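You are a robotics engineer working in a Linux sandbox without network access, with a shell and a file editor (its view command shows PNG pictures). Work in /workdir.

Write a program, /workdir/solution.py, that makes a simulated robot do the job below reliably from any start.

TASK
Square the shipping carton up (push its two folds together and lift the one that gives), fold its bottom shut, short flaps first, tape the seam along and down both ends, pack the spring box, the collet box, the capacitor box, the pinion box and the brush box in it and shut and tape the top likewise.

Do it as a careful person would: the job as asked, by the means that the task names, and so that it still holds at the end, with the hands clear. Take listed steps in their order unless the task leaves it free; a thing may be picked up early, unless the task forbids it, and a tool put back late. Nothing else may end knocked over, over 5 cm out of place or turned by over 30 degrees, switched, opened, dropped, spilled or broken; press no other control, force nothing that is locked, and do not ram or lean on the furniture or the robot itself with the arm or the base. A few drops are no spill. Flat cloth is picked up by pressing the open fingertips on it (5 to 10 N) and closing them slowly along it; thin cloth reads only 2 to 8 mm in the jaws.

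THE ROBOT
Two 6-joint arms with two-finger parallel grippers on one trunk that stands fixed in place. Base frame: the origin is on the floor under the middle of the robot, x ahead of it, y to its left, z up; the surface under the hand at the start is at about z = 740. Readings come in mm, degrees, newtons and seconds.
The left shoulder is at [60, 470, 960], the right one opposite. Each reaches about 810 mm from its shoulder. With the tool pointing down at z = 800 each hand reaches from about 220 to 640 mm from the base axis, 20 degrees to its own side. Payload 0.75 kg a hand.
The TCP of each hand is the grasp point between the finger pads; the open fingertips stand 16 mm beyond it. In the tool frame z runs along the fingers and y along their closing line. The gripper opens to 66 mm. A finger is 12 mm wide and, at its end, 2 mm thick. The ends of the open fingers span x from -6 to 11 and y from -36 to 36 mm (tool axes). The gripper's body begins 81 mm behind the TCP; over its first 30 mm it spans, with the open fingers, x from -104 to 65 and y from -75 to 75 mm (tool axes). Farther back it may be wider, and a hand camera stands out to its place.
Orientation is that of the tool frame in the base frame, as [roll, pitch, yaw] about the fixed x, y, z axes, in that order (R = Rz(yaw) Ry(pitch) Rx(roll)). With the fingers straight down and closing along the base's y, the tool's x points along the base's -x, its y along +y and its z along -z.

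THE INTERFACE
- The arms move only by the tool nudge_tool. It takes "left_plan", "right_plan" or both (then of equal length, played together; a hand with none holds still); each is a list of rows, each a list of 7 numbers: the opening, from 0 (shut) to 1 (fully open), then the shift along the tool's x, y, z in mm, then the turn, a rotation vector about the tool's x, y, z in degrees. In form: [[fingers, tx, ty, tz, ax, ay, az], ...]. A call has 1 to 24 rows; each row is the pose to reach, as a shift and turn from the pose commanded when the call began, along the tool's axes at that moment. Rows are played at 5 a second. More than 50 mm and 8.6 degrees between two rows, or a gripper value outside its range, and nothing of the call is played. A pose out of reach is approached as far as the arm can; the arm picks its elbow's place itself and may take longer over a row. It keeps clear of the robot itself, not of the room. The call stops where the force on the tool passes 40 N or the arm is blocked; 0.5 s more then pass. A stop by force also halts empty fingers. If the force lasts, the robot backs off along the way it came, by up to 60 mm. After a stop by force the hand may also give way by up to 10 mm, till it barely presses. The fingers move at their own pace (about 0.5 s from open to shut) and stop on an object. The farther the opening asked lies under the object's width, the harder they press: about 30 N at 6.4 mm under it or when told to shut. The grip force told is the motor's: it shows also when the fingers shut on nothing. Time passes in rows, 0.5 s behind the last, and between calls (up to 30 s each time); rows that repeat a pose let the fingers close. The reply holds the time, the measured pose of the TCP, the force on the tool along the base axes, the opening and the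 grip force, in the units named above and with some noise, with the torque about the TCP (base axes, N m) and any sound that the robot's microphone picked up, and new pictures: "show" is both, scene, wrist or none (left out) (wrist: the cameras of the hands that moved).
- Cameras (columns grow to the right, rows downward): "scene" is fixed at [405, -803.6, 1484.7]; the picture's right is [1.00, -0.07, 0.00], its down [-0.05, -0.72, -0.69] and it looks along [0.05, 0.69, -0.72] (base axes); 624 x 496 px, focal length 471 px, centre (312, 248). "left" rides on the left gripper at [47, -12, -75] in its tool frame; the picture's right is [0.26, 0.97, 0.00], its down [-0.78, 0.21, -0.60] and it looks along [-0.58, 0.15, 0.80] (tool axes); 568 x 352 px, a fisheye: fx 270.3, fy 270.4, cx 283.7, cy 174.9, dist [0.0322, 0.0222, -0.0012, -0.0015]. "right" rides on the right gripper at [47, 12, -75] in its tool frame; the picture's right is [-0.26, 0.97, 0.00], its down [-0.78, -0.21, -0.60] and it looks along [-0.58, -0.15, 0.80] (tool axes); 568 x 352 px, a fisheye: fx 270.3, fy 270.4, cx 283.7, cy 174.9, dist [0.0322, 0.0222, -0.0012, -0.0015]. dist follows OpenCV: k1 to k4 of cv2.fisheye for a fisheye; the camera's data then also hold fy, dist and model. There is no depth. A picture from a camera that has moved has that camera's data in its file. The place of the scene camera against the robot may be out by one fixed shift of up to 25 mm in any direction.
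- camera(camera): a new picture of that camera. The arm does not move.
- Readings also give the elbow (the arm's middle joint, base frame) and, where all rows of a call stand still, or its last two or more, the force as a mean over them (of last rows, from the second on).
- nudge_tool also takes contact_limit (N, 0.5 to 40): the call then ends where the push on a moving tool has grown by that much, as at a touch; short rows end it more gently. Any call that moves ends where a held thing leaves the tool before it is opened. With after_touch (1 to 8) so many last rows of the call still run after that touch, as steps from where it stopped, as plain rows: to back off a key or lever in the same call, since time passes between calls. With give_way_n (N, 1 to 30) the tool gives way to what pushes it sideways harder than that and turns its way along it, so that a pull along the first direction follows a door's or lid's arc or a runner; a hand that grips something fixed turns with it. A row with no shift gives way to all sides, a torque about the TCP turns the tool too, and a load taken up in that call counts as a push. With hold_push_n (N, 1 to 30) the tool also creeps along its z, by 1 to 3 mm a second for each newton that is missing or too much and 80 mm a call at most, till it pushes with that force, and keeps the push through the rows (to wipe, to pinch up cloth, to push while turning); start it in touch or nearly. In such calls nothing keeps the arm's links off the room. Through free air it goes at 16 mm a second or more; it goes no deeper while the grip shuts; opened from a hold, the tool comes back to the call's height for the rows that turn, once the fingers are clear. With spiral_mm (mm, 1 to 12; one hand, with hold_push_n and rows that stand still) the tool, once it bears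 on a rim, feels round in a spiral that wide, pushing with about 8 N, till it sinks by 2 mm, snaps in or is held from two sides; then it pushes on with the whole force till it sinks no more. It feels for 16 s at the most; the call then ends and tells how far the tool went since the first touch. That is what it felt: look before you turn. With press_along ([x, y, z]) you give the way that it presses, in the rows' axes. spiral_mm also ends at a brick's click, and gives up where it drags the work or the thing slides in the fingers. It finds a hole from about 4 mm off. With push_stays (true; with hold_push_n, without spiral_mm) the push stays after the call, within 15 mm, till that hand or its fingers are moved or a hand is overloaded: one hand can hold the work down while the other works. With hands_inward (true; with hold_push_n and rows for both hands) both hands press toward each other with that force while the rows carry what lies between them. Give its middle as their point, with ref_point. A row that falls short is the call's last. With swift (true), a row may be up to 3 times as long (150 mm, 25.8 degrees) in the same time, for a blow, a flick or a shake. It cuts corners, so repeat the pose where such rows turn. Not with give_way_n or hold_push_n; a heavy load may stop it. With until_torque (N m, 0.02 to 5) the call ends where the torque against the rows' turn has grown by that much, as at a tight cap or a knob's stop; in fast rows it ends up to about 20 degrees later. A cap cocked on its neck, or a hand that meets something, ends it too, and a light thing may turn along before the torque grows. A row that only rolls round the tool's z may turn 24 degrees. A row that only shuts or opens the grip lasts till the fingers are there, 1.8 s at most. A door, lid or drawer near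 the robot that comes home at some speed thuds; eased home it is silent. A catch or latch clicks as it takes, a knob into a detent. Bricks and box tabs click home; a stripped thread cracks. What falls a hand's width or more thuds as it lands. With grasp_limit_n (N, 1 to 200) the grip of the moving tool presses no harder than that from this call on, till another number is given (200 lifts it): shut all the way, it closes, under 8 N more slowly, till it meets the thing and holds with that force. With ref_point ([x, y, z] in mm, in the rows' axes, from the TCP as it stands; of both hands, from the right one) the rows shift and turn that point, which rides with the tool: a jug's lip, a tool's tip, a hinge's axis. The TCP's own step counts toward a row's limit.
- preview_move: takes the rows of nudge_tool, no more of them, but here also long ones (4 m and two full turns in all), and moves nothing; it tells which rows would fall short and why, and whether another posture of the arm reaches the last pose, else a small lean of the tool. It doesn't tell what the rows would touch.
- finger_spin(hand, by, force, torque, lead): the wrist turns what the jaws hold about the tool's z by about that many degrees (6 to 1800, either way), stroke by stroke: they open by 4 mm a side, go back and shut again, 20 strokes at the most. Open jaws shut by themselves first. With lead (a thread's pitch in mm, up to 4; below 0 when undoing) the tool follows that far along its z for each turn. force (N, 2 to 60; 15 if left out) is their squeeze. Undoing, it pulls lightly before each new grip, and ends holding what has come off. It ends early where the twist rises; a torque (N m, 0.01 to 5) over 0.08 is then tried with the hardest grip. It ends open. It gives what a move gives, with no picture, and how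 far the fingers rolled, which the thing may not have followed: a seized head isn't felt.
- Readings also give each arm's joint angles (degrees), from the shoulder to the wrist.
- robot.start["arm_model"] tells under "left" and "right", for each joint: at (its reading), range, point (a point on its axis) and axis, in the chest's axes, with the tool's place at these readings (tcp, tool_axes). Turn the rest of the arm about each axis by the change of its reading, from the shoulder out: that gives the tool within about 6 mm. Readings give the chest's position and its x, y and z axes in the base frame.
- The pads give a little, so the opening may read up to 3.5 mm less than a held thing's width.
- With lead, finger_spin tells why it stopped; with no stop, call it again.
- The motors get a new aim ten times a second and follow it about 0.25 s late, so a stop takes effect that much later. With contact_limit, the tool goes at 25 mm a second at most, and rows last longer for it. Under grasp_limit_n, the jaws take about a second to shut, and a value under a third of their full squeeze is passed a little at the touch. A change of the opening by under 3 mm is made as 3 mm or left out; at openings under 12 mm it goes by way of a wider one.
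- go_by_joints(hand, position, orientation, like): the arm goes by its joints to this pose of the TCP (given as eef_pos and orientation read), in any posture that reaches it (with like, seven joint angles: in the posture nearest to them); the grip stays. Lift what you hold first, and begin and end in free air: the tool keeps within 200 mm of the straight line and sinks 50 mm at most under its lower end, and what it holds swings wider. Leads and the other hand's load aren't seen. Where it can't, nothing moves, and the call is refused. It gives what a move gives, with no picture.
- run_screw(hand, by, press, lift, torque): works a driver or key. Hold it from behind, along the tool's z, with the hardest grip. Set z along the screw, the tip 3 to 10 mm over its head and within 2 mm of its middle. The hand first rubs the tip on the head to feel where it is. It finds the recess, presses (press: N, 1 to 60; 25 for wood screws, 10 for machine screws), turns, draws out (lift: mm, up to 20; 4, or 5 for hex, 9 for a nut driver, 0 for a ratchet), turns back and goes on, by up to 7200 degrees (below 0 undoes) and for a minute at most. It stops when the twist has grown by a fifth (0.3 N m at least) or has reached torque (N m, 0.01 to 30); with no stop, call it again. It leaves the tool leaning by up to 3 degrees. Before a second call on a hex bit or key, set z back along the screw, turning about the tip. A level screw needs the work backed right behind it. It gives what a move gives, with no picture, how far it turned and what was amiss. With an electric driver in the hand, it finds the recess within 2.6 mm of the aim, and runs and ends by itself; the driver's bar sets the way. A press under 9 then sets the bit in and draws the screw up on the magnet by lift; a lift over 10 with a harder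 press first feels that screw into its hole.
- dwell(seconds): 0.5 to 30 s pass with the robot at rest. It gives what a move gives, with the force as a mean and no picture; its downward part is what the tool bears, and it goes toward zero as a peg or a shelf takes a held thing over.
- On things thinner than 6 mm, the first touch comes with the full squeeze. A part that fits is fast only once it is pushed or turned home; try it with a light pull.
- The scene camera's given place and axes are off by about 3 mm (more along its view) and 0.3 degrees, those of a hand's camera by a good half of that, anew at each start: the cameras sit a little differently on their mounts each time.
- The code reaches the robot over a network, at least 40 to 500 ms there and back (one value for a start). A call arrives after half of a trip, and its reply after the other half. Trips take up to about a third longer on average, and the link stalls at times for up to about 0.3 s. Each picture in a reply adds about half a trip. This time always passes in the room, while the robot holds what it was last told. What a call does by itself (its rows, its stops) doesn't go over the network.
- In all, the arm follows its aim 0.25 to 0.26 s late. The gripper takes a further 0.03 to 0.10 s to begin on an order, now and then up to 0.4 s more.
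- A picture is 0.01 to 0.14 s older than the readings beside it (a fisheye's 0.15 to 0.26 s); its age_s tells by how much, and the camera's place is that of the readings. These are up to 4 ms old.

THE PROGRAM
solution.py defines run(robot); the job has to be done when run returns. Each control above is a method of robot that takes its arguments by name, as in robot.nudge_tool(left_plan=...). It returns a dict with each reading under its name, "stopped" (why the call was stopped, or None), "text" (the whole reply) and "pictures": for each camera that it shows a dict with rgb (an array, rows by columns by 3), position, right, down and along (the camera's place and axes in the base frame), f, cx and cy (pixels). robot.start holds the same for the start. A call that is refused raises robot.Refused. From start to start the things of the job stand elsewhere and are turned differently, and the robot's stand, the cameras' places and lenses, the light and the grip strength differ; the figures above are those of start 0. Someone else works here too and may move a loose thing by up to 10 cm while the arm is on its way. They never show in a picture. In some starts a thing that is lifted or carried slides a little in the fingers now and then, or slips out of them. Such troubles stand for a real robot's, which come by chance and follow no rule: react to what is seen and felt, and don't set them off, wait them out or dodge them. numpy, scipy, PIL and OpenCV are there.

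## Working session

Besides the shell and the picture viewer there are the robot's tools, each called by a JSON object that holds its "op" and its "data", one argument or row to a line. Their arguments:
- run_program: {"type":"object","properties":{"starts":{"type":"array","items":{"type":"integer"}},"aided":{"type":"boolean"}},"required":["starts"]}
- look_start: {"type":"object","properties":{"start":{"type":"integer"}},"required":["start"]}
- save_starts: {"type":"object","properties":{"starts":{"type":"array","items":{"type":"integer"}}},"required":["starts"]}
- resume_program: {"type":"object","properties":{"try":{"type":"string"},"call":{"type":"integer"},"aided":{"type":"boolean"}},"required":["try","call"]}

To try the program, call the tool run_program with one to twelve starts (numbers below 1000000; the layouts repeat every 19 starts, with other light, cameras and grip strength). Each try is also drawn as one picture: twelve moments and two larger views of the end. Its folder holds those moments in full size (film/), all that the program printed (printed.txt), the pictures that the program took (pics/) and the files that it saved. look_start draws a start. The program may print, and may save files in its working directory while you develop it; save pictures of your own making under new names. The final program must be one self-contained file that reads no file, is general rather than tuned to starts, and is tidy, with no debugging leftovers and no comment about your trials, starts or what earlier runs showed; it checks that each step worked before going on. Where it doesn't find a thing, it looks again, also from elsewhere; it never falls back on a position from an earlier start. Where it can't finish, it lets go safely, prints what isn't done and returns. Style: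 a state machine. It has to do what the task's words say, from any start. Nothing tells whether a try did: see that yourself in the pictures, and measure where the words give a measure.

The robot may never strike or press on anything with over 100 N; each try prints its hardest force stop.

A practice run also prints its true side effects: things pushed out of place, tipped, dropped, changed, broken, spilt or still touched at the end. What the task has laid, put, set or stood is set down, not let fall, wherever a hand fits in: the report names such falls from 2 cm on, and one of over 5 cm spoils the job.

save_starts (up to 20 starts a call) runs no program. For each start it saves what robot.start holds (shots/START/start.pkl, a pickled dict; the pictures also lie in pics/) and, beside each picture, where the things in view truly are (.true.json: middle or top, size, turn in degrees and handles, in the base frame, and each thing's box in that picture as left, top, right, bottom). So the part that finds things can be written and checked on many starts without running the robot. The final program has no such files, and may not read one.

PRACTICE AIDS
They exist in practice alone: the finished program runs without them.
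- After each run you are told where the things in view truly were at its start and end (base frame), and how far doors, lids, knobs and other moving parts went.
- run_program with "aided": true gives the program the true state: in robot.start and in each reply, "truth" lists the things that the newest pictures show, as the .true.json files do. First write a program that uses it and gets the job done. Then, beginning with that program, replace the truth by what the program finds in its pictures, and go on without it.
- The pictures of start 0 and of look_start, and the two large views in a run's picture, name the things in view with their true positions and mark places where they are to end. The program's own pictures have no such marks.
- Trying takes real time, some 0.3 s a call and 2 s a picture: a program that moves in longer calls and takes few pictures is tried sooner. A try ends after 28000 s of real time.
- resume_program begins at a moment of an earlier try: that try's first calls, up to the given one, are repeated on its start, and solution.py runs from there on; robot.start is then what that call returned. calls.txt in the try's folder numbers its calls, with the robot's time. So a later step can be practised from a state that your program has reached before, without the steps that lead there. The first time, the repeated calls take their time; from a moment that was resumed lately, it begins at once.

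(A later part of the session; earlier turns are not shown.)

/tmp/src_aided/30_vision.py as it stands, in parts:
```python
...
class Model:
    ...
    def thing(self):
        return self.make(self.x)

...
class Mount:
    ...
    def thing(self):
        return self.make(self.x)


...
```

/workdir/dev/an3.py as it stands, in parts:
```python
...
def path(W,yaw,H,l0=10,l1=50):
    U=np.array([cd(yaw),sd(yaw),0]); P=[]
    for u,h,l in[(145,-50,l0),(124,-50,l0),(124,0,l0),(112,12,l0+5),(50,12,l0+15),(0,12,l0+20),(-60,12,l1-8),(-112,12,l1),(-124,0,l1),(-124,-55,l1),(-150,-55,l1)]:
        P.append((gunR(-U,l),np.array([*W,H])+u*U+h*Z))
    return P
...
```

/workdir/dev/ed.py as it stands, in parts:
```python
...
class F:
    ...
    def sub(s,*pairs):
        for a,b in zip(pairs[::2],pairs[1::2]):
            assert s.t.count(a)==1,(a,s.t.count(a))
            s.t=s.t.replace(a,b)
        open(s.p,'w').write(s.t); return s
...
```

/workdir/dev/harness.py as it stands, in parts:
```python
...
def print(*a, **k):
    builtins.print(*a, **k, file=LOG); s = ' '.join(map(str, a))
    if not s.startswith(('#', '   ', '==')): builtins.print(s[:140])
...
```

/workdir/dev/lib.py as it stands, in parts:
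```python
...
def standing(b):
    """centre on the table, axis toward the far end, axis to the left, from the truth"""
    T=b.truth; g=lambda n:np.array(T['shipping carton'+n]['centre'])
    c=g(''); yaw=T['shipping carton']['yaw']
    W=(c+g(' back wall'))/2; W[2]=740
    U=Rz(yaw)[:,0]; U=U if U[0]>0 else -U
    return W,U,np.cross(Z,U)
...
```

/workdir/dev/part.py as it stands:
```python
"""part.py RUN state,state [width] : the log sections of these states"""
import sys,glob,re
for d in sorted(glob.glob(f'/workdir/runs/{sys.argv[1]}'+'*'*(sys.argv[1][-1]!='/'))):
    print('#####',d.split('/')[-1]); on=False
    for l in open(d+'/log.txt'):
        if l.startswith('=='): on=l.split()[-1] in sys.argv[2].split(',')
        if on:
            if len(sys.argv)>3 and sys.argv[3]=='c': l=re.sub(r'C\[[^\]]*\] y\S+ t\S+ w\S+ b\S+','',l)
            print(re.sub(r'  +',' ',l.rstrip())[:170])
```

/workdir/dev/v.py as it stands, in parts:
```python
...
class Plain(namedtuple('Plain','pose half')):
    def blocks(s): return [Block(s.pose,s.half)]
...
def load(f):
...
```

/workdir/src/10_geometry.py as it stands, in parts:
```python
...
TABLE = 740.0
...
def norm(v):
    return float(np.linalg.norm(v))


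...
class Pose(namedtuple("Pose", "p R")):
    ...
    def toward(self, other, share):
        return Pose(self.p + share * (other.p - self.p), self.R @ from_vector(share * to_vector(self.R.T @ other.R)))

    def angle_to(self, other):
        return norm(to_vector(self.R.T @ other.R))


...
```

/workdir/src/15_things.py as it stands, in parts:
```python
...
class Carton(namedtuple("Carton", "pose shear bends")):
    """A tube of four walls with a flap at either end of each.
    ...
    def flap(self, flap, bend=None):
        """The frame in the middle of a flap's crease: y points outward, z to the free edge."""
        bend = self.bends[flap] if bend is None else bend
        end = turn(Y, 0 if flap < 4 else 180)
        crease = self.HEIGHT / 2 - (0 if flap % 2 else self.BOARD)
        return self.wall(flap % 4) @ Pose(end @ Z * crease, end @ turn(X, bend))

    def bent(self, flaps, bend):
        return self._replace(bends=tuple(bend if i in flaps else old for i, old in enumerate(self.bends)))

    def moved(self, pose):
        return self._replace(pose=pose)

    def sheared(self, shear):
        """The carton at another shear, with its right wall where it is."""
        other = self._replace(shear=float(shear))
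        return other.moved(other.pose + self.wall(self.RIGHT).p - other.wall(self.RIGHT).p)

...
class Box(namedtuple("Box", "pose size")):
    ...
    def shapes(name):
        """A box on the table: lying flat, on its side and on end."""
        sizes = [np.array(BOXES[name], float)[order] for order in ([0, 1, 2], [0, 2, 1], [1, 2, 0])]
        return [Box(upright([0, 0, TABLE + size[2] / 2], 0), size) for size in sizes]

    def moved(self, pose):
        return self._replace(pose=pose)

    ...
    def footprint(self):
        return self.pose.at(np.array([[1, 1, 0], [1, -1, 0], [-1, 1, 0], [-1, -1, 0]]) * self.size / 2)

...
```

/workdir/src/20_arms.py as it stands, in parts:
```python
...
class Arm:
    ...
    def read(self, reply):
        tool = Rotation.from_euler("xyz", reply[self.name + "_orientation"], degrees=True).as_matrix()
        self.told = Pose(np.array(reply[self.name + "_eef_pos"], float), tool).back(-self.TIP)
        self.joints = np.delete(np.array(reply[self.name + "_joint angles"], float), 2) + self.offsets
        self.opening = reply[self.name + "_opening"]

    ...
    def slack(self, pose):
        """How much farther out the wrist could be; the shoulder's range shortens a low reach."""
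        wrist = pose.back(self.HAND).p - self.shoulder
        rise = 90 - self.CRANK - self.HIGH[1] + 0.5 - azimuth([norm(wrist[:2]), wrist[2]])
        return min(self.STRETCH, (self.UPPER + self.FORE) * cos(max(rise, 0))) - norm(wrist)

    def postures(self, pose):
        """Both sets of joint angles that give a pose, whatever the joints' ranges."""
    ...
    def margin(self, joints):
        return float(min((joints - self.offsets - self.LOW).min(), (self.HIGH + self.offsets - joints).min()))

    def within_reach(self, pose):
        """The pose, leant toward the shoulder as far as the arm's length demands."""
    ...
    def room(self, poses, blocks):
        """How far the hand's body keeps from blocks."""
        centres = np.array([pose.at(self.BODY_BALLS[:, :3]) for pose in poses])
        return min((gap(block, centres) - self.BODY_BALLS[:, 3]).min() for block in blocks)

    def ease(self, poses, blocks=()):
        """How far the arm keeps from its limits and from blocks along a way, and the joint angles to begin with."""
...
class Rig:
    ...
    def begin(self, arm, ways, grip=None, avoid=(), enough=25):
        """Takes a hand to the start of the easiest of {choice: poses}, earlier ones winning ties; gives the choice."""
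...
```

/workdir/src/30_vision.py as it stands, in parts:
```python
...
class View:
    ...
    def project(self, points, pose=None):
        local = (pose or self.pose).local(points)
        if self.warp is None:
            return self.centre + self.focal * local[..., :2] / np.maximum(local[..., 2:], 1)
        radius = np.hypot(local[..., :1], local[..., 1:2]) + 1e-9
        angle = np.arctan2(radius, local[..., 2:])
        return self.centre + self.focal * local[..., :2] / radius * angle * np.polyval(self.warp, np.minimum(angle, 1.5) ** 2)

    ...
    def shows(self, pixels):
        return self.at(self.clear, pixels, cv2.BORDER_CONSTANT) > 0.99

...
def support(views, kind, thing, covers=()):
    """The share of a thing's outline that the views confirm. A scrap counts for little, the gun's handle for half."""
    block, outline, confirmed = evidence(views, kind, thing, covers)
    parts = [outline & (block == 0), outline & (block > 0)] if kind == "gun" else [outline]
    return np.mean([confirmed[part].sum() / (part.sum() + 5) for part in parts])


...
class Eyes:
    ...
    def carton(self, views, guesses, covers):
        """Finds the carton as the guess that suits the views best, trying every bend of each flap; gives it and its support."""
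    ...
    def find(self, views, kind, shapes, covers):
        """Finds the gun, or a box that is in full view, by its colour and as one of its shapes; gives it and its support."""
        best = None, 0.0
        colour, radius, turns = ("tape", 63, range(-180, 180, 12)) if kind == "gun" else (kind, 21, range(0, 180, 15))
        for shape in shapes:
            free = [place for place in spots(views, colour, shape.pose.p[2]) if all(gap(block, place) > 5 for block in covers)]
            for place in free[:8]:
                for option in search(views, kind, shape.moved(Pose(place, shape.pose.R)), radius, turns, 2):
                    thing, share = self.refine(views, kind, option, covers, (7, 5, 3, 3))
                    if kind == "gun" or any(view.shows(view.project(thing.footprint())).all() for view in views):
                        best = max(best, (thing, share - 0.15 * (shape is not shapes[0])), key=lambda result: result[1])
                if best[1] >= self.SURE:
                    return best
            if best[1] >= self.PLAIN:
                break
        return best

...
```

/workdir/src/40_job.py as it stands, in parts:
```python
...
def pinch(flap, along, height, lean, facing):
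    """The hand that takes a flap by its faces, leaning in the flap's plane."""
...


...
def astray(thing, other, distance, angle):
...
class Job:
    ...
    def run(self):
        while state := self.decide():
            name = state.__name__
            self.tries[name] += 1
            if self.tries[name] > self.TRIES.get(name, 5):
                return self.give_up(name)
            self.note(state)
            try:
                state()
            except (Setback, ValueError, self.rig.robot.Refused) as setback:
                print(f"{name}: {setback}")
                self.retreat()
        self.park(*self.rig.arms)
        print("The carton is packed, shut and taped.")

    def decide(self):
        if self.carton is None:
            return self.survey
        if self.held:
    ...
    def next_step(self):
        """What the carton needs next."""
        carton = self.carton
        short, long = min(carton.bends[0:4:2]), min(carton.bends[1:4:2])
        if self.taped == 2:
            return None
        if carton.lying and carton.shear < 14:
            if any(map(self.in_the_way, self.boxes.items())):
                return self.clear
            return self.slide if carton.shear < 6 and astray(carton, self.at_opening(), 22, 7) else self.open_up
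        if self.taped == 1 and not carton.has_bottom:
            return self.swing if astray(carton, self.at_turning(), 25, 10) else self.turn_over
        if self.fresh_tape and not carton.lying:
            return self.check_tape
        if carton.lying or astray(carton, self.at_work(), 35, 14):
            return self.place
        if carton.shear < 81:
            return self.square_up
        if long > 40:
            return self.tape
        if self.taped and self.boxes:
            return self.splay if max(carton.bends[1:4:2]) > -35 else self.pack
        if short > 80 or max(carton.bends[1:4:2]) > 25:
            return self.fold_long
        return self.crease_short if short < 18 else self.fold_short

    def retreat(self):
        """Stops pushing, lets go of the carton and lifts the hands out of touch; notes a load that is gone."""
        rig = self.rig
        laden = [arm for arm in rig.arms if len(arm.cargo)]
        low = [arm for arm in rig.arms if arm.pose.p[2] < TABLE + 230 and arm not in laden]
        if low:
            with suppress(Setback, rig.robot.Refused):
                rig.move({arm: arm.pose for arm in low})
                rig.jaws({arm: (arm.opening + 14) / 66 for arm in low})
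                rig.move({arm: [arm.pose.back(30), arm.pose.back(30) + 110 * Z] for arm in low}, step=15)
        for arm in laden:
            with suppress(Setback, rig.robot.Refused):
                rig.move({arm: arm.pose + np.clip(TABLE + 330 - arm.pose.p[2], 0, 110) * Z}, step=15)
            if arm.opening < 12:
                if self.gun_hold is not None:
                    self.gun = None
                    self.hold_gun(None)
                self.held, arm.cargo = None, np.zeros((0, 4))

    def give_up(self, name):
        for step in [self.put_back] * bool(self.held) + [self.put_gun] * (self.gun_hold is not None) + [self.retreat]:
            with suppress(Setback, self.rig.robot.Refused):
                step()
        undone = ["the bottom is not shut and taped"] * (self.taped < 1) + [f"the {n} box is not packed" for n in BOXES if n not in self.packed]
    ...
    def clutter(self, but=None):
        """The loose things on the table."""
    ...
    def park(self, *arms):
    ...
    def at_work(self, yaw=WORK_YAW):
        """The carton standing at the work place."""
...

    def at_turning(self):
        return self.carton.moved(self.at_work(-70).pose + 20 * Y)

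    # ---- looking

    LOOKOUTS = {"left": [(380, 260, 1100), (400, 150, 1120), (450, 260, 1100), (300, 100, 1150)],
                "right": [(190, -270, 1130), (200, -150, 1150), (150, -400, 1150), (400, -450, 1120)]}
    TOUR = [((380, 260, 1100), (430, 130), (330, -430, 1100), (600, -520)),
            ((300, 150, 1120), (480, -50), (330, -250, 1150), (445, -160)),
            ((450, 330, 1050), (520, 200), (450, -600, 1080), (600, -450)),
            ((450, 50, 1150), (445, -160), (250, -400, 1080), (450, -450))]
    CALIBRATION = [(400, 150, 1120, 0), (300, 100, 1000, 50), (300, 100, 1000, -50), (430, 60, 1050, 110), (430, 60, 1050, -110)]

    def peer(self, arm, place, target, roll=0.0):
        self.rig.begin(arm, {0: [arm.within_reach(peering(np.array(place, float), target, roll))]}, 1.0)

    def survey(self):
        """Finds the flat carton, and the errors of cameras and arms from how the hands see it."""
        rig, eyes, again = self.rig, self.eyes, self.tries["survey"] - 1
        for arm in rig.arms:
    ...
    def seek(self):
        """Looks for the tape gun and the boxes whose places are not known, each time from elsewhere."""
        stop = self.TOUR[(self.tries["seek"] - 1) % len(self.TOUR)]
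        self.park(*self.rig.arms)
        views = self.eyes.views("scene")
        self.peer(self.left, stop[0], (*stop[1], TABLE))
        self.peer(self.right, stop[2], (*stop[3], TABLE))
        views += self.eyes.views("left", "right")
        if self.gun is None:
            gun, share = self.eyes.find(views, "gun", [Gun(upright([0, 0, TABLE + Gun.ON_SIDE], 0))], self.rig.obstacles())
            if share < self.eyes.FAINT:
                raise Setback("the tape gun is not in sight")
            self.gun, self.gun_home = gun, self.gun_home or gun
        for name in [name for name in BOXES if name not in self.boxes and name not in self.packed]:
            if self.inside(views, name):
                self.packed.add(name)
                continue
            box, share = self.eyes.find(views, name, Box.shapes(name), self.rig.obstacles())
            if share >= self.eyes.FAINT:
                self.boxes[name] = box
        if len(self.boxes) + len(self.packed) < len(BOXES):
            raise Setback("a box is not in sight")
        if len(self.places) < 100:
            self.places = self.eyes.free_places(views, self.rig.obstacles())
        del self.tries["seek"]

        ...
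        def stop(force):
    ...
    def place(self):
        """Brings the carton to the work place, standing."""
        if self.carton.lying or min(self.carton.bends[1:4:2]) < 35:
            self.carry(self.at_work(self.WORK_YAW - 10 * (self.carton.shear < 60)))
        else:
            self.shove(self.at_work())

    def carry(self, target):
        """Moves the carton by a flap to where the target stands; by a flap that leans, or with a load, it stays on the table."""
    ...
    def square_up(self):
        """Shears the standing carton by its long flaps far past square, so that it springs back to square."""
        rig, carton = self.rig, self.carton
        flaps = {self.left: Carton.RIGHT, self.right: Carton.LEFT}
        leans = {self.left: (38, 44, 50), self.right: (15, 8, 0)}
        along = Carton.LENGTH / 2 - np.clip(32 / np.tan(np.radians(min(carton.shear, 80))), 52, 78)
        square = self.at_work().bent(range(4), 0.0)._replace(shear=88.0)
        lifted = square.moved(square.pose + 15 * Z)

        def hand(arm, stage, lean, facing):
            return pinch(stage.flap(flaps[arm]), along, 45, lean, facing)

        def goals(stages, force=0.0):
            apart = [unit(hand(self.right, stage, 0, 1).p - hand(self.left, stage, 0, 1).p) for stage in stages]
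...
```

```bash
cd /workdir; python dev/part.py 099_start11/ square_up c | tail -20; python dev/part.py 099_start16/ square_up c | tail -12; ls runs/099_start11/ | grep ck_ | tail -12; cat src/15_things.py
```

```text
##### 
== #117 t=278 r=198 square_up
square_up: the right arm finds no way to do that there
== #118 t=285 r=201 square_up
square_up: the right arm finds no way to do that there
== #119 t=286 r=201 square_up
square_up: the right arm finds no way to do that there
== #120 t=287 r=202 square_up
square_up: the right arm finds no way to do that there
== #121 t=288 r=202 square_up
square_up: the right arm finds no way to do that there
Giving up at 'square_up': the bottom is not shut and taped; the spring box is not packed; the collet box is not packed; the capacitor box is not packed; the pinion box is
end r=203 cpu=12
square_up: the arms would meet
== #141 t=355 r=235 square_up
!! 142 left hand out of reach, approached as far as the arm can: row 1 (row 1: the arm would meet the other arm; short by 21.0 mm and 3.0 degrees)
square_up: the arms would meet
== #142 t=356 r=235 square_up
!! 143 left hand out of reach, approached as far as the arm can: row 1 (row 1: the arm would meet the other arm; short by 22.0 mm and 3.0 degrees)
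square_up: the arms would meet
== #143 t=357 r=236 square_up
!! 144 left hand out of reach, approached as far as the arm can: row 1 (row 1: the arm would meet the other arm; short by 23.0 mm and 3.0 degrees)
square_up: the arms would meet
Giving up at 'square_up': the bottom is not shut and taped; the spring box is not packed; the collet box is not packed; the capacitor box is not packed; the pinion box is
end r=236 cpu=12
ck_0044_clear.pkl
ck_0061_slide.pkl
ck_0072_inspect.pkl
ck_0077_open_up.pkl
ck_0094_inspect.pkl
ck_0100_place.pkl
ck_0111_inspect.pkl
ck_0117_square_up.pkl
ck_0118_square_up.pkl
ck_0119_square_up.pkl
ck_0120_square_up.pkl
ck_0121_square_up.pkl


# ---------------------------------------------------------------- the things

class Carton(namedtuple("Carton", "pose shear bends")):
    """A tube of four walls with a flap at either end of each.

    The pose is that of the tube's middle, with x along the long walls and z toward the flaps that are worked on.
    The shear is the angle from the long walls to the short ones. Walls count from the short one at +x round z;
    the bends are those of their flaps at +z, then at -z, inward from the wall's plane.
    """

    LENGTH, WIDTH, HEIGHT, FLAP, BOARD = 220.0, 150.0, 97.0, 75.0, 4.0
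    ON_FLAPS, ON_BOTTOM = 124.0, 50.5
    FAR, LEFT, NEAR, RIGHT = range(4)

    def corner(self, end, side):
        return self.pose.at(end * self.LENGTH / 2 * X + side * self.WIDTH / 2 * heading(self.shear))

    def width(self, wall):
        return self.LENGTH if wall % 2 else self.WIDTH

    def wall(self, wall):
        """The frame in the middle of a wall: y points outward, z as the carton's."""
        outward = heading([self.shear - 90, 90, self.shear + 90, 270][wall])
        middle = (1 if wall < 2 else -1) * (self.WIDTH / 2 * heading(self.shear) if wall % 2 else self.LENGTH / 2 * X)
        return self.pose @ Pose(middle + outward * self.BOARD / 2, axes(Z, np.cross(outward, Z)))

    def flap(self, flap, bend=None):
        """The frame in the middle of a flap's crease: y points outward, z to the free edge."""
        bend = self.bends[flap] if bend is None else bend
        end = turn(Y, 0 if flap < 4 else 180)
        crease = self.HEIGHT / 2 - (0 if flap % 2 else self.BOARD)
        return self.wall(flap % 4) @ Pose(end @ Z * crease, end @ turn(X, bend))

    def bent(self, flaps, bend):
        return self._replace(bends=tuple(bend if i in flaps else old for i, old in enumerate(self.bends)))

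    def moved(self, pose):
        return self._replace(pose=pose)

    def sheared(self, shear):
        """The carton at another shear, with its right wall where it is."""
        other = self._replace(shear=float(shear))
        return other.moved(other.pose + self.wall(self.RIGHT).p - other.wall(self.RIGHT).p)

    @property
    def yaw(self):
        return azimuth(self.pose.R[:, 0])

    @property
    def lid(self):
        """The frame in the middle of the shut flaps' outer face."""
        return self.pose.back(-self.HEIGHT / 2 - self.BOARD / 2)

    @property
    def lying(self):
        return abs(self.pose.R[2, 2]) < 0.5

    @property
    def has_bottom(self):
        return bool(self.bends[5] == 90)

    def settled(self):
        """The carton lowered or raised onto the table."""
        lowest = min(block.pose.p[2] - np.abs(block.pose.R[2]) @ block.half for block in self.blocks()[:4 if self.lying else 12])
        return self.moved(self.pose + (TABLE - lowest) * Z)

    def blocks(self):
        walls = [Block(self.wall(i), np.array([self.width(i), self.BOARD, self.HEIGHT]) / 2) for i in range(4)]
        return walls + [Block(self.flap(i).back(-self.FLAP / 2), np.array([self.width(i % 4) - 6, self.BOARD, self.FLAP]) / 2)
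                        for i in range(8)]


class Box(namedtuple("Box", "pose size")):
    """A small box; its z axis is the one that points up."""

    @staticmethod
    def shapes(name):
        """A box on the table: lying flat, on its side and on end."""
        sizes = [np.array(BOXES[name], float)[order] for order in ([0, 1, 2], [0, 2, 1], [1, 2, 0])]
        return [Box(upright([0, 0, TABLE + size[2] / 2], 0), size) for size in sizes]

    def moved(self, pose):
        return self._replace(pose=pose)

    def blocks(self):
        return [Block(self.pose, self.size / 2)]

    def footprint(self):
        return self.pose.at(np.array([[1, 1, 0], [1, -1, 0], [-1, 1, 0], [-1, -1, 0]]) * self.size / 2)

    def grip(self, quarter, lean, skew=0):
        """A hand's pose in the box's frame; the wrist leans away from the camera's side."""
        place = np.array([-min(max(lean - 5, 0), 10) * (quarter % 2 == 0), 0, self.size[2] / 2 - 13])
        return upright(np.zeros(3), 90 * quarter + skew) @ Pose(place, axes(X * sin(lean) - Z * cos(lean), X))


class Gun(namedtuple("Gun", "pose")):
    """The tape gun, in a frame whose x runs from the handle to the roller and whose z is along the roller."""

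    ON_SIDE, WEIGHT = 29.0, 5.0
    ROLLER, ROLLER_RADIUS = np.array([141.5, -50.5, 0]), 12.0
    BALLS = np.array([[42, 8, 0, 58], [130, -45, 0, 32], [-40, -17, 0, 25], [-130, -17, 0, 25]], float)

    def moved(self, pose):
        return self._replace(pose=pose)

    def blocks(self):
        """The coloured parts: the handle, and the roll as eight slices."""
        roll = [Block(self.pose @ upright([37, 11, 2], 22.5 * i), np.array([51.0, 10.1, 24])) for i in range(8)]
        return [Block(self.pose @ upright([-89.5, -15.5, 1], 0), np.array([64.0, 10, 18]))] + roll

    @staticmethod
    def grip(slope):
        """The hand's pose in the gun's frame."""
        return Pose(np.array([-50.0, -17, -10]), axes(X * cos(slope) - Z * sin(slope), X))

    def bulk(self):
        return self.blocks()[:1] + [Block(self.pose @ upright([60, 0, 0], 0), np.array([94.0, 63, 29]))]


BOXES = {"spring": (60, 40, 26), "collet": (70, 42, 30), "capacitor": (66, 46, 32), "pinion": (50, 50, 36),
         "brush": (56, 36, 24)}
```

```bash
cd /workdir; cat > /tmp/b.py <<'E'
exec(open('/workdir/dev/v.py').read())
import glob
def study(f):
    fs=sorted(glob.glob(f))
    r=load(fs[-1]) if False else None
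def ck(f):
    d=pickle.load(open(f,'rb')); return d
d=ck('/workdir/runs/099_start11/ck_0117_square_up.pkl')
print(d.keys() if isinstance(d,dict) else type(d))
E
python /tmp/b.py; grep -n "ck_" dev/harness.py | head; grep -n "square_up" runs/099_start*/log.txt | grep "==" | head -30
```

```text
140:    pickle.dump((job, Dev.gauge), open(f'ck_{robot.n:04d}_{name}.pkl', 'wb')); rig.robot, rig.obstacles = robot, obs
runs/099_start11/log.txt:40:== #117 t=278 r=198 square_up
runs/099_start11/log.txt:42:== #118 t=285 r=201 square_up
runs/099_start11/log.txt:44:== #119 t=286 r=201 square_up
runs/099_start11/log.txt:46:== #120 t=287 r=202 square_up
runs/099_start11/log.txt:48:== #121 t=288 r=202 square_up
runs/099_start13/log.txt:50:== #157 t=382 r=249 square_up
runs/099_start14/log.txt:35:== #109 t=262 r=187 square_up
runs/099_start16/log.txt:45:== #139 t=347 r=231 square_up
runs/099_start16/log.txt:48:== #140 t=354 r=234 square_up
runs/099_start16/log.txt:51:== #141 t=355 r=235 square_up
runs/099_start16/log.txt:54:== #142 t=356 r=235 square_up
runs/099_start16/log.txt:57:== #143 t=357 r=236 square_up
runs/099_start2/log.txt:50:== #160 t=386 r=269 square_up
runs/099_start7/log.txt:55:== #174 t=436 r=302 square_up
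runs/099_start8/log.txt:40:== #118 t=308 r=216 square_upTraceback (most recent call last):
  File "/tmp/b.py", line 8, in <module>
    d=ck('/workdir/runs/099_start11/ck_0117_square_up.pkl')
  File "/tmp/b.py", line 7, in ck
    d=pickle.load(open(f,'rb')); return d
ModuleNotFoundError: No module named '<run_path>'
```

```bash
cd /workdir; sed -n 100,175p dev/harness.py; sed -n 36,41p runs/099_start11/log.txt | cut -c1-400
```

```text
        pickle.dump(dict(state=Dev.state, caller=sys._getframe(1).f_code.co_name, pics=pics, truth=T, gauge=Dev.gauge, table=s.table, scene=plain(s.scene_correction),
                         last={k: v for k, v in s.rig.robot.last.items() if k not in ('pictures', 'truth', 'text')}, calib=[(a.offsets, a.base) for a in s.rig.arms],
                         **{k: plain(getattr(job, k)) for k in ('carton', 'guesses', 'boxes', 'gun', 'gun_hold', 'taped')}), open(f'rec_{s.rig.robot.n:04d}.pkl', 'wb'))
    return out
Eyes.views = views
class Stop(BaseException): pass
def note(job, what):
    rig = job.rig
    if callable(what):
        Dev.state = name = what.__name__; job.tries[name] -= 1; save(job, name); job.tries[name] += 1
        if name != 'inspect': print(f"== #{rig.robot.n} t={rig.robot.last['clock']:.0f} r={time.time() - Dev.t0:.0f} {name}")
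        if name == CFG.get('stop') and rig.robot.n > Dev.n0:
            Dev.stops = getattr(Dev, 'stops', 0) + 1
            if Dev.stops > int(CFG.get('after', 0)): raise Stop
        return
    out = f'#{rig.robot.n} {what} '
    out += ' '.join(f"{a.name[0]}{(a.pose.p - a.target.p).round().astype(int)}o{a.opening:.0f}" for a in rig.arms if np.abs(a.aim - job.PARKED).max() > 1 and a.name[0] in CFG.get('arms', 'lr'))
    T = truth_of(rig.robot.last)
    try: c = gauged(T, job.carton); out += ' ' + show(c) * (show(c) != getattr(Dev, 'shown', '')); Dev.shown = show(c)
    except Exception as e: c = None
    if job.gun_hold is not None and c and 'red tape gun' in T:
        g = c.lid.inverse() @ true_gun(T, job.right.pose @ job.gun_hold.inverse())
        out += f" roller{g.at(Gun.ROLLER).round().astype(int)} lean{azimuth([-g.R[2, 0], g.R[0, 0]]):.0f}"
        h = (c.lid @ g).inverse() @ job.right.pose; out += f" hold{h.p.round().astype(int)} s{azimuth([h.R[0, 2], -h.R[2, 2]]):.0f}"
    if isinstance(what, tuple) and what[1:2] and str(what[1]) + ' box' in T and c and what[0] == 'down':
        t = T[what[1] + ' box']; out += f" box{c.pose.local(t['centre'] + Dev.gauge).round().astype(int)} y{wrap(t['yaw'] - c.yaw, 90):.0f} t{t.get('tilt')}"
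    for name in CFG.get('snap', '').split(',') if CFG.get('snap') and Dev.state in CFG.get('snapin', Dev.state) else []:
        cv2.imwrite(f'snap_{rig.robot.n:04d}_{name}.png', np.asarray(rig.call('camera', camera=name)['pictures'][name]['rgb'])[:, :, ::-1])
    print(out, *[h[:40] for h in rig.robot.heard]); rig.robot.heard.clear()
Job.note = note
_play = Rig.play; PLAYS = open('plays.txt', 'w', buffering=1)
def play(s, tracks, **o):
    _play(s, tracks, **o)
    for a in tracks:
        sent = min(a.postures(a.sent + a.base), key=lambda q: np.abs(q - a.aim).sum()) + a.offsets
        PLAYS.write(repr((s.robot.n, Dev.state, a.name, bool(a.synced), a.load is not None, *[np.round(v, 3).tolist() for v in (a.aim, a.drift, a.trim, a.push, a.joints, sent)])) + '\n')
Rig.play = play
Rig.note = lambda s, what: note(Dev.job, what)
def save(job, name):
    rig = job.rig; robot, obs = rig.robot, rig.obstacles; rig.robot = rig.obstacles = None
    pickle.dump((job, Dev.gauge), open(f'ck_{robot.n:04d}_{name}.pkl', 'wb')); rig.robot, rig.obstacles = robot, obs
class Loader(pickle.Unpickler):
    def find_class(s, m, n): return globals()[n] if n in globals() and not m.startswith(('numpy', 'scipy', 'builtins', 'collections')) else super().find_class(m, n)
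def run(robot):
    import types
    m = sys.modules.get(Job.__module__)
    if m is None or getattr(m, 'Job', None) is not Job:
        m = sys.modules[Job.__module__] = types.ModuleType(Job.__module__); m.__dict__.update(globals())
    Dev.t0 = time.time()
    if 'resume' in CFG:
        Dev.n0 = int(CFG['resume'].split('/')[-1].split('_')[1])
        job, Dev.gauge = Loader(open(CFG['resume'], 'rb')).load(); job.rig.robot = Counted(robot, Dev.n0)
        job.rig.obstacles = lambda: job.clutter() + (job.carton.blocks() if job.carton else [])
        fresh = Job(types.SimpleNamespace(start={**robot.start, 'pictures': {'scene': {'position': [0, 0, 0]}}})); job.__dict__ = {**fresh.__dict__, **job.__dict__}; job.eyes.__dict__ = {**fresh.eyes.__dict__, **job.eyes.__dict__}
        job.rig.__dict__ = {**fresh.rig.__dict__, **job.rig.__dict__}
        for a in job.rig.arms: a.__dict__ = {**Arm(a.name, robot.start).__dict__, **a.__dict__}
    else: job = Job(Counted(robot))
    Dev.job = job
    try: globals()[CFG['at']](job) if 'at' in CFG else job.run()
    except Stop: pass
    print('\n' * 0 + f'end r={time.time() - Dev.t0:.0f} cpu={time.process_time():.0f}')
#105 around r[0 0 3]o66 
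#107 pinched r[ 1 -2  2]o2 C[ 419 -176  856] y-82 t25 w61 b0/-9/0/0
#108 carried r[0 0 2]o2 C[ 448 -160  875] y-44 t4 w71 b0/-2/0/0
   carton 0.89 d[ 4 -3  0] y-1 w-1 b2/2/-1/-2  C[ 448 -164  864] y-44 t0 w71 b0/-5/0/0 
== #117 t=278 r=198 square_up
square_up: the right arm finds no way to do that there
```

```bash
cd /workdir; cat >> dev/v.py <<'E'
class Loader(pickle.Unpickler):
    def find_class(s, m, n): return globals()[n] if n in globals() and not m.startswith(('numpy', 'scipy', 'builtins', 'collections')) else super().find_class(m, n)
def ck(f):
    job,g=Loader(open(glob.glob('/workdir/runs/'+f)[0],'rb')).load(); job.rig.obstacles=lambda: job.clutter() + (job.carton.blocks() if job.carton else []); return job
def why(arm,poses,blocks=()):
    way=poses[:1]
    for pose in poses[1:]:
        count = int(max(way[-1].angle_to(pose) / 12, norm(pose.p - way[-1].p) / 50)) + 1
        way += [way[-1].toward(pose, (i + 1) / count) for i in range(count)]
    e,q=arm.ease(poses,blocks); Q=[]
    for p in way:
        q=min(arm.postures(arm.within_reach(p)),key=lambda a:np.abs(a-q).sum()); Q.append(q)
    Q=np.array(Q)
    return f"ease {e:.0f} slack {min(arm.slack(p) for p in way):.0f} room {arm.room(way,[arm.BENCH,arm.TABLE_TOP,*blocks]):.0f} margin {min(arm.margin(q) for q in Q):.0f} lo {Q.min(0).round()} hi {Q.max(0).round()}"
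E
cat > /tmp/b.py <<'E'
exec(open('/workdir/dev/v.py').read())
for f in ('099_start11/ck_0117_sq*','099_start16/ck_0139_sq*','099_start13/ck_0157_sq*','099_start8/ck_0118_sq*'):
    self=ck(f); carton=self.carton; print(f,carton.pose.p,carton.yaw,carton.shear,np.round(carton.bends[:4]))
    flaps = {self.left: Carton.RIGHT, self.right: Carton.LEFT}
    along = Carton.LENGTH / 2 - np.clip(32 / np.tan(np.radians(min(carton.shear, 80))), 52, 78)
    square = self.at_work().bent(range(4), 0.0)._replace(shear=88.0)
    lifted = square.moved(square.pose + 15 * Z)
    def hand(arm, stage, lean, facing):
        return pinch(stage.flap(flaps[arm]), along, 45, lean, facing)
    stages = [carton, carton.moved(carton.pose + 12 * Z)] + [lifted.sheared(shear) for shear in (60, 90, 115, 139)]
    for arm,leans in ((self.left,(38,44,50,56)),(self.right,(22,15,8,0,-8,-16))):
        for c in itertools.product(leans,(1,-1)):
            if f.startswith('099_start11') or c[1]==1: print(arm.name,c,why(arm,[hand(arm, carton, *c) + 70 * Z] + [hand(arm, stage, *c) for stage in stages]))
E
python /tmp/b.py
```

```text
099_start11/ck_0117_sq* [ 451.1 -167.6  864. ] -44.48773743763533 69.59879129862975 [ 2. -3. -1. -2.]
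left (38, 1) ease 3 slack -20 room 169 margin 15 lo [ 71.  48.  28. -20.  62.  28.] hi [ 72.  53.  30. -17.  64.  30.]
left (38, -1) ease 3 slack -20 room 156 margin 15 lo [  71.   48.   28.  -20.   62. -152.] hi [  72.   53.   30.  -17.   64. -150.]
left (44, 1) ease 10 slack -0 room 158 margin 18 lo [ 71.  46.  30. -27.  51.  30.] hi [ 73.  50.  46. -22.  63.  37.]
left (44, -1) ease 10 slack -0 room 140 margin 18 lo [  71.   46.   30.  -27.   51. -150.] hi [  73.   50.   46.  -22.   63. -143.]
left (50, 1) ease 16 slack 19 room 147 margin 23 lo [ 72.  42.  44. -36.  42.  37.] hi [ 73.  45.  56. -30.  53.  46.]
left (50, -1) ease 16 slack 19 room 124 margin 23 lo [  72.   42.   44.  -36.   42. -143.] hi [  73.   45.   56.  -30.   53. -134.]
left (56, 1) ease 22 slack 37 room 136 margin 26 lo [ 73.  38.  54. -49.  35.  46.] hi [ 74.  42.  63. -39.  43.  59.]
left (56, -1) ease 22 slack 37 room 108 margin 26 lo [  73.   38.   54.  -49.   35. -134.] hi [  74.   42.   63.  -39.   43. -121.]
right (22, 1) ease -16 slack -77 room 274 margin 17 lo [  19.   36.   26.   21.   94. -110.] hi [ 37.  52.  53.  23. 103. -97.]
right (22, -1) ease -16 slack -77 room 285 margin 17 lo [19. 36. 26. 21. 94. 70.] hi [ 37.  52.  53.  23. 103.  83.]
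right (15, 1) ease -14 slack -72 room 284 margin 19 lo [  21.   35.   27.   14.   93. -110.] hi [ 39.  50.  53.  15. 104. -95.]
right (15, -1) ease -14 slack -72 room 298 margin 19 lo [21. 35. 27. 14. 93. 70.] hi [ 39.  50.  53.  15. 104.  85.]
right (8, 1) ease -12 slack -67 room 292 margin 19 lo [  24.   35.   26.    7.   93. -109.] hi [ 42.  50.  53.   8. 102. -92.]
right (8, -1) ease -12 slack -67 room 298 margin 19 lo [24. 35. 26.  7. 93. 71.] hi [ 42.  50.  53.   8. 102.  88.]
right (0, 1) ease -10 slack -61 room 293 margin 19 lo [  27.   35.   27.   -1.   93. -108.] hi [ 46.  50.  52.  -0. 103. -89.]
right (0, -1) ease -10 slack -61 room 291 margin 19 lo [27. 35. 27. -1. 93. 72.] hi [ 46.  50.  52.   0. 103.  91.]
right (-8, 1) ease -8 slack -54 room 279 margin 19 lo [  29.   35.   27.   -9.   93. -107.] hi [ 49.  50.  52.  -8. 101. -87.]
right (-8, -1) ease -8 slack -54 room 279 margin 19 lo [29. 35. 27. -9. 93. 73.] hi [ 49.  50.  52.  -8. 101.  93.]
right (-16, 1) ease -5 slack -46 room 260 margin 18 lo [  32.   36.   27.  -18.   94. -106.] hi [ 52.  50.  52. -16. 103. -84.]
right (-16, -1) ease -5 slack -46 room 266 margin 18 lo [ 32.  36.  27. -18.  94.  74.] hi [ 52.  50.  52. -16. 103.  96.]
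099_start16/ck_0139_sq* [ 446.2 -156.   864. ] -42.80891232570147 71.99569105546482 [ 3.  2. -2. -2.]
left (38, 1) ease 6 slack -13 room 167 margin 15 lo [ 71.  47.  26. -22.  62.  29.] hi [ 73.  53.  38. -18.  70.  35.]
left (44, 1) ease 12 slack 7 room 156 margin 20 lo [ 72.  44.  34. -29.  51.  34.] hi [ 74.  48.  50. -23.  64.  42.]
left (50, 1) ease 18 slack 25 room 144 margin 24 lo [ 73.  39.  48. -39.  42.  41.] hi [ 75.  44.  59. -31.  53.  51.]
left (56, 1) ease 24 slack 43 room 133 margin 27 lo [ 74.  36.  57. -52.  36.  51.] hi [ 75.  41.  66. -42.  44.  64.]
right (22, 1) ease -12 slack -65 room 274 margin 17 lo [  18.   37.   26.   22.   94. -111.] hi [ 36.  51.  52.  24. 102. -97.]
right (15, 1) ease -10 slack -59 room 284 margin 18 lo [  21.   36.   26.   15.   94. -110.] hi [ 39.  50.  51.  17. 103. -95.]
right (8, 1) ease -8 slack -54 room 292 margin 19 lo [  23.   35.   26.    8.   92. -109.] hi [ 42.  49.  51.   9. 101. -93.]
right (0, 1) ease -6 slack -47 room 293 margin 19 lo [  26.   35.   26.   -0.   92. -109.] hi [ 45.  49.  51.   1. 102. -90.]
right (-8, 1) ease -3 slack -39 room 279 margin 18 lo [  29.   35.   26.   -8.   93. -108.] hi [ 48.  49.  51.  -8. 103. -87.]
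right (-16, 1) ease -1 slack -32 room 260 margin 18 lo [  32.   36.   26.  -16.   94. -106.] hi [ 52.  50.  51. -16. 101. -84.]
099_start13/ck_0157_sq* [ 444.5 -162.   864. ] -43.1279572262505 69.97585519938869 [ 2.  2. -4.  1.]
left (38, 1) ease 6 slack -11 room 167 margin 16 lo [ 71.  48.  26. -19.  59.  29.] hi [ 72.  52.  39. -17.  68.  34.]
left (44, 1) ease 13 slack 8 room 156 margin 19 lo [ 72.  43.  35. -26.  48.  33.] hi [ 73.  49.  51. -22.  62.  41.]
left (50, 1) ease 19 slack 27 room 144 margin 24 lo [ 72.  39.  49. -36.  40.  41.] hi [ 73.  44.  60. -29.  50.  51.]
left (56, 1) ease 23 slack 44 room 133 margin 27 lo [ 73.  36.  58. -50.  33.  51.] hi [ 74.  41.  66. -39.  42.  64.]
right (22, 1) ease -10 slack -61 room 274 margin 18 lo [  19.   37.   26.   22.   94. -110.] hi [ 37.  51.  52.  24. 104. -97.]
right (15, 1) ease -8 slack -55 room 284 margin 19 lo [  21.   36.   27.   15.   94. -110.] hi [ 39.  50.  52.  16. 102. -95.]
right (8, 1) ease -7 slack -50 room 292 margin 19 lo [  24.   35.   26.    8.   93. -109.] hi [ 42.  49.  52.   9. 103. -93.]
right (0, 1) ease -4 slack -43 room 293 margin 19 lo [  27.   35.   26.   -0.   93. -108.] hi [ 45.  49.  52.   0. 101. -90.]
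right (-8, 1) ease -2 slack -35 room 279 margin 20 lo [  29.   35.   27.   -8.   93. -107.] hi [ 49.  49.  52.  -8. 102. -87.]
right (-16, 1) ease 1 slack -27 room 260 margin 18 lo [  32.   36.   26.  -16.   94. -106.] hi [ 52.  50.  52. -16. 103. -84.]
099_start8/ck_0118_sq* [ 444.  -159.9  864. ] -40.48373121768789 79.67106587833506 [ 1.  4. -1. -2.]
left (38, 1) ease -2 slack -37 room 167 margin 12 lo [ 70.  49.  26. -22.  59.  28.] hi [ 72.  56.  30. -17.  63.  34.]
left (44, 1) ease 4 slack -18 room 156 margin 13 lo [ 71.  49.  27. -27.  56.  32.] hi [ 73.  55.  34. -21.  63.  38.]
left (50, 1) ease 10 slack 0 room 145 margin 17 lo [ 72.  46.  26. -36.  44.  37.] hi [ 74.  51.  47. -29.  62.  47.]
left (56, 1) ease 16 slack 17 room 134 margin 22 lo [ 72.  43.  42. -47.  36.  47.] hi [ 75.  45.  56. -39.  50.  59.]
right (22, 1) ease -7 slack -51 room 274 margin 18 lo [  19.   35.   26.   22.   93. -110.] hi [ 37.  51.  55.  24. 103. -97.]
right (15, 1) ease -5 slack -45 room 284 margin 19 lo [  21.   34.   27.   15.   92. -109.] hi [ 40.  50.  55.  17. 104. -95.]
right (8, 1) ease -3 slack -39 room 292 margin 19 lo [  24.   34.   26.    8.   92. -109.] hi [ 43.  49.  55.   9. 103. -92.]
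right (0, 1) ease -0 slack -31 room 293 margin 20 lo [  27.   34.   27.   -0.   92. -108.] hi [ 46.  49.  54.   1. 104. -89.]
right (-8, 1) ease 2 slack -24 room 279 margin 19 lo [  30.   34.   26.   -8.   92. -107.] hi [ 49.  49.  54.  -7. 102. -86.]
right (-16, 1) ease 5 slack -16 room 260 margin 19 lo [  33.   35.   26.  -16.   90. -105.] hi [ 53.  50.  54. -15. 101. -83.]
```

```bash
cd /workdir; cat > /tmp/b.py <<'E'
exec(open('/workdir/dev/v.py').read())
self=ck('099_start11/ck_0117_sq*'); c0=self.carton
flaps = {self.left: Carton.RIGHT, self.right: Carton.LEFT}
for yaw in(-45,-55):
  for shear in (30,45,60,70,80):
    carton=self.at_work(yaw)._replace(shear=shear)
    along = Carton.LENGTH / 2 - np.clip(32 / np.tan(np.radians(min(carton.shear, 80))), 52, 78)
    square = self.at_work(yaw).bent(range(4), 0.0)._replace(shear=88.0)
    lifted = square.moved(square.pose + 15 * Z)
    def hand(arm, stage, lean, facing):
        return pinch(stage.flap(flaps[arm]), along, 45, lean, facing)
    stages = [carton, carton.moved(carton.pose + 12 * Z)] + [lifted.sheared(shear) for shear in (60, 90, 115, 139)]
    print(yaw,shear,[round(self.left.slack(hand(self.left,s,50,1))) for s in stages],[round(self.right.slack(hand(self.right,s,0,1))) for s in stages])
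E
python /tmp/b.py; for s in 2 7 8 13 14; do python dev/part.py 099_start$s/ square_up | cut -c1-150| tail -9; done
```

```text
-45 30 [95, 92, 25, 25, 25, 25] [-11, -16, -22, -23, -2, 34]
-45 45 [81, 78, 28, 28, 28, 28] [-23, -27, -23, -23, -2, 34]
-45 60 [62, 59, 28, 28, 28, 28] [-30, -34, -23, -23, -2, 34]
-45 70 [50, 47, 28, 28, 28, 28] [-32, -37, -23, -23, -2, 34]
-45 80 [37, 34, 28, 28, 28, 28] [-33, -37, -23, -23, -2, 34]
-55 30 [119, 115, 50, 50, 50, 50] [6, 1, -4, -16, -4, 24]
-55 45 [107, 104, 53, 53, 53, 53] [-8, -12, -5, -16, -4, 25]
-55 60 [90, 87, 53, 53, 53, 53] [-17, -21, -5, -16, -4, 25]
-55 70 [78, 74, 53, 53, 53, 53] [-21, -25, -5, -16, -4, 25]
-55 80 [65, 62, 53, 53, 53, 53] [-23, -28, -5, -16, -4, 25]
== #160 t=386 r=269 square_up
#165 [(50, 1), (0, 1)] l[-1 -1 4]o36 r[-2 -3 -1]o36 C[ 443 -159 864] y-40 t0 w73 b0/1/-2/0
 locate 0.91 d[2 2 0] y-1 w0 b-1/1/-0/-1 C[ 443 -159 864] y-40 t0 w73 b0/1/-2/0
#173 pinched l[ 2 -1 6]o3 r[-1 -2 0]o3 C[ 446 -156 864] y-41 t0 w74 b0/6/0/-0
#174 90 l[ 3 4 -5]o2 r[-3 3 0]o3 C[ 445 -149 874] y-45 t4 w89 b0/4/-1/3
#175 138 l[-2 1 -4]o3 r[ 1 0 -1]o3 C[ 384 -131 874] y-45 t4 w135 b-2/0/-1/5
#176 held l[-4 0 -3]o3 r[0 0 0]o3 C[ 384 -131 876] y-45 t4 w135 b-2/0/-1/5
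#177 down l[4 0 5]o2 r[-2 0 4]o3 C[ 445 -155 867] y-45 t2 w87 b-2/4/-1/2
 carton 0.77 d[5 0 0] y-1 w1 b1/2/-1/-3 C[ 446 -148 864] y-47 t0 w87 b-1/1/-1/1 8s
== #174 t=436 r=302 square_up
#178 [(50, 1), (0, 1)] l[ 0 -2 5]o36 r[ 0 -3 -1]o36 C[ 446 -152 864] y-45 t0 w75 b0/-0/-0/0
 locate 0.91 d[0 2 0] y0 w0 b0/2/1/-1 C[ 446 -152 864] y-45 t0 w75 b0/-0/-0/0
#186 pinched l[ 4 -1 9]o2 r[ 1 2 -3]o2 C[ 450 -148 864] y-44 t0 w75 b0/5/-0/-3
#187 90 l[ 5 2 -7]o2 r[-3 2 -1]o2 C[ 450 -148 873] y-46 t7 w91 b0/-1/-2/5
#188 138 l[ 0 0 -8]o2 r[ 5 -3 -3]o3 C[ 395 -129 872] y-46 t9 w135 b-4/-4/1/8
#189 held l[-1 -1 -8]o2 r[ 3 -3 -2]o3 C[ 395 -129 872] y-46 t10 w135 b-4/-4/1/8
#190 down l[5 0 5]o3 r[0 2 1]o2 C[ 449 -154 864] y-44 t3 w87 b-2/1/-1/3
 carton 0.86 d[1 2 0] y-0 w1 b1/4/2/-4 C[ 448 -142 864] y-46 t0 w88 b-1/0/-1/1 3s
== #118 t=308 r=216 square_up
#124 [(50, 1), (0, 1)] l[ 0 -1 5]o37 r[ 1 -2 3]o36 C[ 441 -163 864] y-40 t0 w79 b-0/-0/-1/0
 locate 0.93 d[3 4 0] y-0 w1 b-0/2/2/-2 C[ 441 -163 864] y-40 t0 w79 b-0/-0/-1/0
#132 pinched l[-1 -3 6]o2 r[-1 -1 -3]o2 C[ 440 -161 865] y-40 t0 w79 b-0/3/-0/-1
#133 90 l[ 1 2 -7]o2 r[-2 2 0]o2 C[ 447 -153 875] y-45 t5 w90 b-0/1/1/4
#134 138 l[-5 -1 -7]o2 r[ 3 -3 -3]o3 C[ 388 -134 873] y-46 t7 w135 b-3/-2/1/7
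#135 held l[-6 -1 -4]o2 r[ 1 -2 -1]o3 C[ 387 -134 875] y-45 t7 w135 b-3/-2/1/7
#136 down l[3 0 6]o2 r[ 3 -3 -3]o2 C[ 448 -160 865] y-45 t0 w87 b-2/5/0/-0
 carton 0.91 d[2 2 0] y-0 w1 b0/2/-0/-2 C[ 451 -152 864] y-48 t0 w88 b-1/-0/-0/-0 4s
== #157 t=382 r=249 square_up
#161 [(50, 1), (0, 1)] l[-1 -1 4]o36 r[1 0 5]o36 C[ 440 -160 864] y-43 t0 w71 b-0/-0/-1/0
 locate 0.91 d[2 0 0] y-0 w0 b-0/-1/-1/-1 C[ 440 -160 864] y-43 t0 w71 b-0/-0/-1/0
#169 pinched l[ 2 -2 8]o2 r[0 2 0]o3 C[ 441 -158 864] y-45 t0 w72 b-0/6/-1/1
#170 90 l[-4 0 -8]o2 r[-2 -1 -2]o2 C[ 441 -150 871] y-46 t5 w89 b-0/2/-2/4
#171 138 l[-5 -3 -8]o2 r[ 4 -2 -3]o3 C[ 386 -130 870] y-46 t7 w135 b-3/-2/-2/7
#172 held l[-7 -3 -8]o2 r[ 1 -3 -2]o3 C[ 384 -130 871] y-45 t7 w135 b-4/-2/-1/8
#173 down l[-2 -1 6]o2 r[ 1 -1 4]o2 C[ 442 -155 866] y-46 t2 w87 b-2/4/-1/1
 carton 0.89 d[ 5 -2 0] y0 w-0 b3/3/-2/-1 C[ 440 -147 864] y-49 t0 w88 b-1/0/-1/1 3s
== #109 t=262 r=187 square_up
#113 [(50, 1), (0, 1)] l[ 0 -2 4]o36 r[0 0 8]o36 C[ 450 -159 864] y-45 t0 w72 b-0/-0/-2/0
 locate 0.89 d[2 3 0] y-0 w0 b-0/2/-1/-2 C[ 450 -159 864] y-45 t0 w72 b-0/-0/-2/0
#121 pinched l[2 0 7]o2 r[ 2 0 -1]o2 C[ 453 -153 864] y-46 t0 w72 b-0/6/-0/-3
#122 90 l[ 0 1 -9]o2 r[ 0 -3 -3]o2 C[ 448 -151 871] y-46 t5 w89 b-0/2/2/3
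#123 138 l[ -3 -1 -10]o2 r[ 5 -3 -3]o3 C[ 391 -130 871] y-46 t7 w135 b-3/-3/1/8
#124 held l[-4 -2 -9]o2 r[ 3 -3 -2]o3 C[ 391 -130 871] y-45 t8 w135 b-4/-3/1/8
#125 down l[1 0 4]o2 r[-1 1 2]o2 C[ 447 -154 865] y-44 t2 w88 b-2/3/-7/2
 carton 0.91 d[2 3 0] y-0 w1 b1/3/-0/-5 C[ 449 -142 864] y-47 t0 w87 b-1/1/-1/1 3s
```

```bash
cd /workdir; cat dev/ed.py; cat > /tmp/e.py <<'E'
import sys; sys.path.insert(0,'/workdir/dev')
from ed import F
F('40').sub('''    TOUR = [((380, 260, 1100), (430, 130), (330, -430, 1100), (600, -520)),
            ((300, 150, 1120), (480, -50), (330, -250, 1150), (445, -160)),
            ((450, 330, 1050), (520, 200), (450, -600, 1080), (600, -450)),
            ((450, 50, 1150), (445, -160), (250, -400, 1080), (450, -450))]
''','''    TOUR = {"left": [((250, 50, 1200), (500, 0), -90), ((350, 350, 1150), (450, 50), -90),
                     ((400, 125, 1200), (350, 0), 180), ((450, 125, 1150), (500, 300), -90)],
            "right": [((300, -375, 1150), (600, -400), 90), ((330, -250, 1150), (445, -160), 0),
                      ((400, -600, 1200), (650, -450), 90), ((400, -600, 1200), (400, -550), 0)]}
''','''        stop = self.TOUR[(self.tries["seek"] - 1) % len(self.TOUR)]
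        self.park(*self.rig.arms)
        views = self.eyes.views("scene")
        self.peer(self.left, stop[0], (*stop[1], TABLE))
        self.peer(self.right, stop[2], (*stop[3], TABLE))
''','''        self.park(*self.rig.arms)
        views = self.eyes.views("scene")
        for arm in self.rig.arms:
            place, target, roll = self.TOUR[arm.name][(self.tries["seek"] - 1) % 4]
            self.peer(arm, place, (*target, TABLE), roll)
''','''                print(f"{name}: {setback}")
                self.retreat()
''','''                print(f"{name}: {setback}")
                self.tries["reach"] += isinstance(setback, Unreachable)
                self.retreat()
''','''        if carton.lying or astray(carton, self.at_work(), 35, 14):
''','''        if carton.lying or astray(carton, self.at_work(), *np.array([35, 14]) / (1 + self.tries["reach"])):
''','''        """Stops pushing, lets go of the carton and lifts the hands out of touch; notes a load that is gone."""''',
'''        """Stops pushing, lets go of the carton and takes the free hands away; notes a load that is gone."""''',
'''                self.held, arm.cargo = None, np.zeros((0, 4))

    def give_up''','''                self.held, arm.cargo = None, np.zeros((0, 4))
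        for arm in [arm for arm in rig.arms[::-1] if not len(arm.cargo)]:
            with suppress(Setback, rig.robot.Refused):
                self.park(arm)

    def give_up''',
'''        """Brings the carton to the work place, standing."""
        if self.carton.lying or min(self.carton.bends[1:4:2]) < 35:
            self.carry(self.at_work(self.WORK_YAW - 10 * (self.carton.shear < 60)))
''','''        """Brings the carton to the work place, standing."""
        del self.tries["reach"]
        if self.carton.lying or min(self.carton.bends[1:4:2]) < 35:
            self.carry(self.at_work(self.WORK_YAW - 8 * (self.carton.shear < 75)))
''',
'''        leans = {self.left: (38, 44, 50), self.right: (15, 8, 0)}
''','''        leans = {self.left: (50, 56), self.right: (0, -8)}
''','''[lifted.sheared(shear) for shear in (60, 90, 115, 139)]
        choices = {arm: rig.begin(arm, {c: [hand(arm, carton, *c) + 70 * Z] + [hand(arm, stage, *c) for stage in stages]
                                        for c in itertools.product(leans[arm], (1, -1))}, 0.55) for arm in flaps}
''','''[lifted.sheared(shear) for shear in (max(carton.shear, 60), 90, 115, 139)]
        self.park(self.right)
        choices = {arm: rig.begin(arm, {c: [hand(arm, carton, *c) + 70 * Z] + [hand(arm, stage, *c) for stage in stages]
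                                        for c in itertools.product(leans[arm], (1, -1))}, 0.55, enough=-4) for arm in flaps}
''')
F('30').sub('''        """Finds the gun, or a box that is in full view, by its colour and as one of its shapes; gives it and its support."""''',
'''        """Finds the gun or a box by its colour and as one of its shapes; gives it and its support, less for a box in part view."""''',
'''                    if kind == "gun" or any(view.shows(view.project(thing.footprint())).all() for view in views):
                        best = max(best, (thing, share - 0.15 * (shape is not shapes[0])), key=lambda result: result[1])
''','''                    hidden = 0 if kind == "gun" else min((~view.shows(view.project(thing.footprint()))).sum() for view in views)
                    best = max(best, (thing, share - 0.15 * (hidden + (shape is not shapes[0]))), key=lambda result: result[1])
''')
E
python /tmp/e.py; grep -n "class Unreachable" -B6 -A6 src/10_geometry.py; grep -n "tries\[" src/40_job.py | wc -l
```

```text
"""helpers for scripted edits"""
class F:
    def __init__(s,name):
        import glob; s.p=glob.glob(f'/workdir/src/{name}*.py')[0] if name[0].isdigit() else name; s.t=open(s.p).read()
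    def sub(s,*pairs):
        for a,b in zip(pairs[::2],pairs[1::2]):
            assert s.t.count(a)==1,(a,s.t.count(a))
            s.t=s.t.replace(a,b)
        open(s.p,'w').write(s.t); return s
    def method(s,name,new):
        import re
        m=re.search(r'^( *)def '+name+r'\(',s.t,re.M); ind=len(m.group(1))
        e=re.search(r'\n\n+(?= {0,%d}\S)'%ind,s.t[m.start():])
        end=m.start()+e.start()+1 if e else len(s.t)
        s.t=s.t[:m.start()]+new.lstrip('\n')+s.t[end:]
        open(s.p,'w').write(s.t); return s
21-
22-
23-class Blocked(Setback):
24-    """The robot stopped a move."""
25-
26-
27:class Unreachable(Setback):
28-    """An arm cannot take a pose."""
29-
30-
31-# ---------------------------------------------------------------- geometry
32-
33-def sin(angle):
20
```

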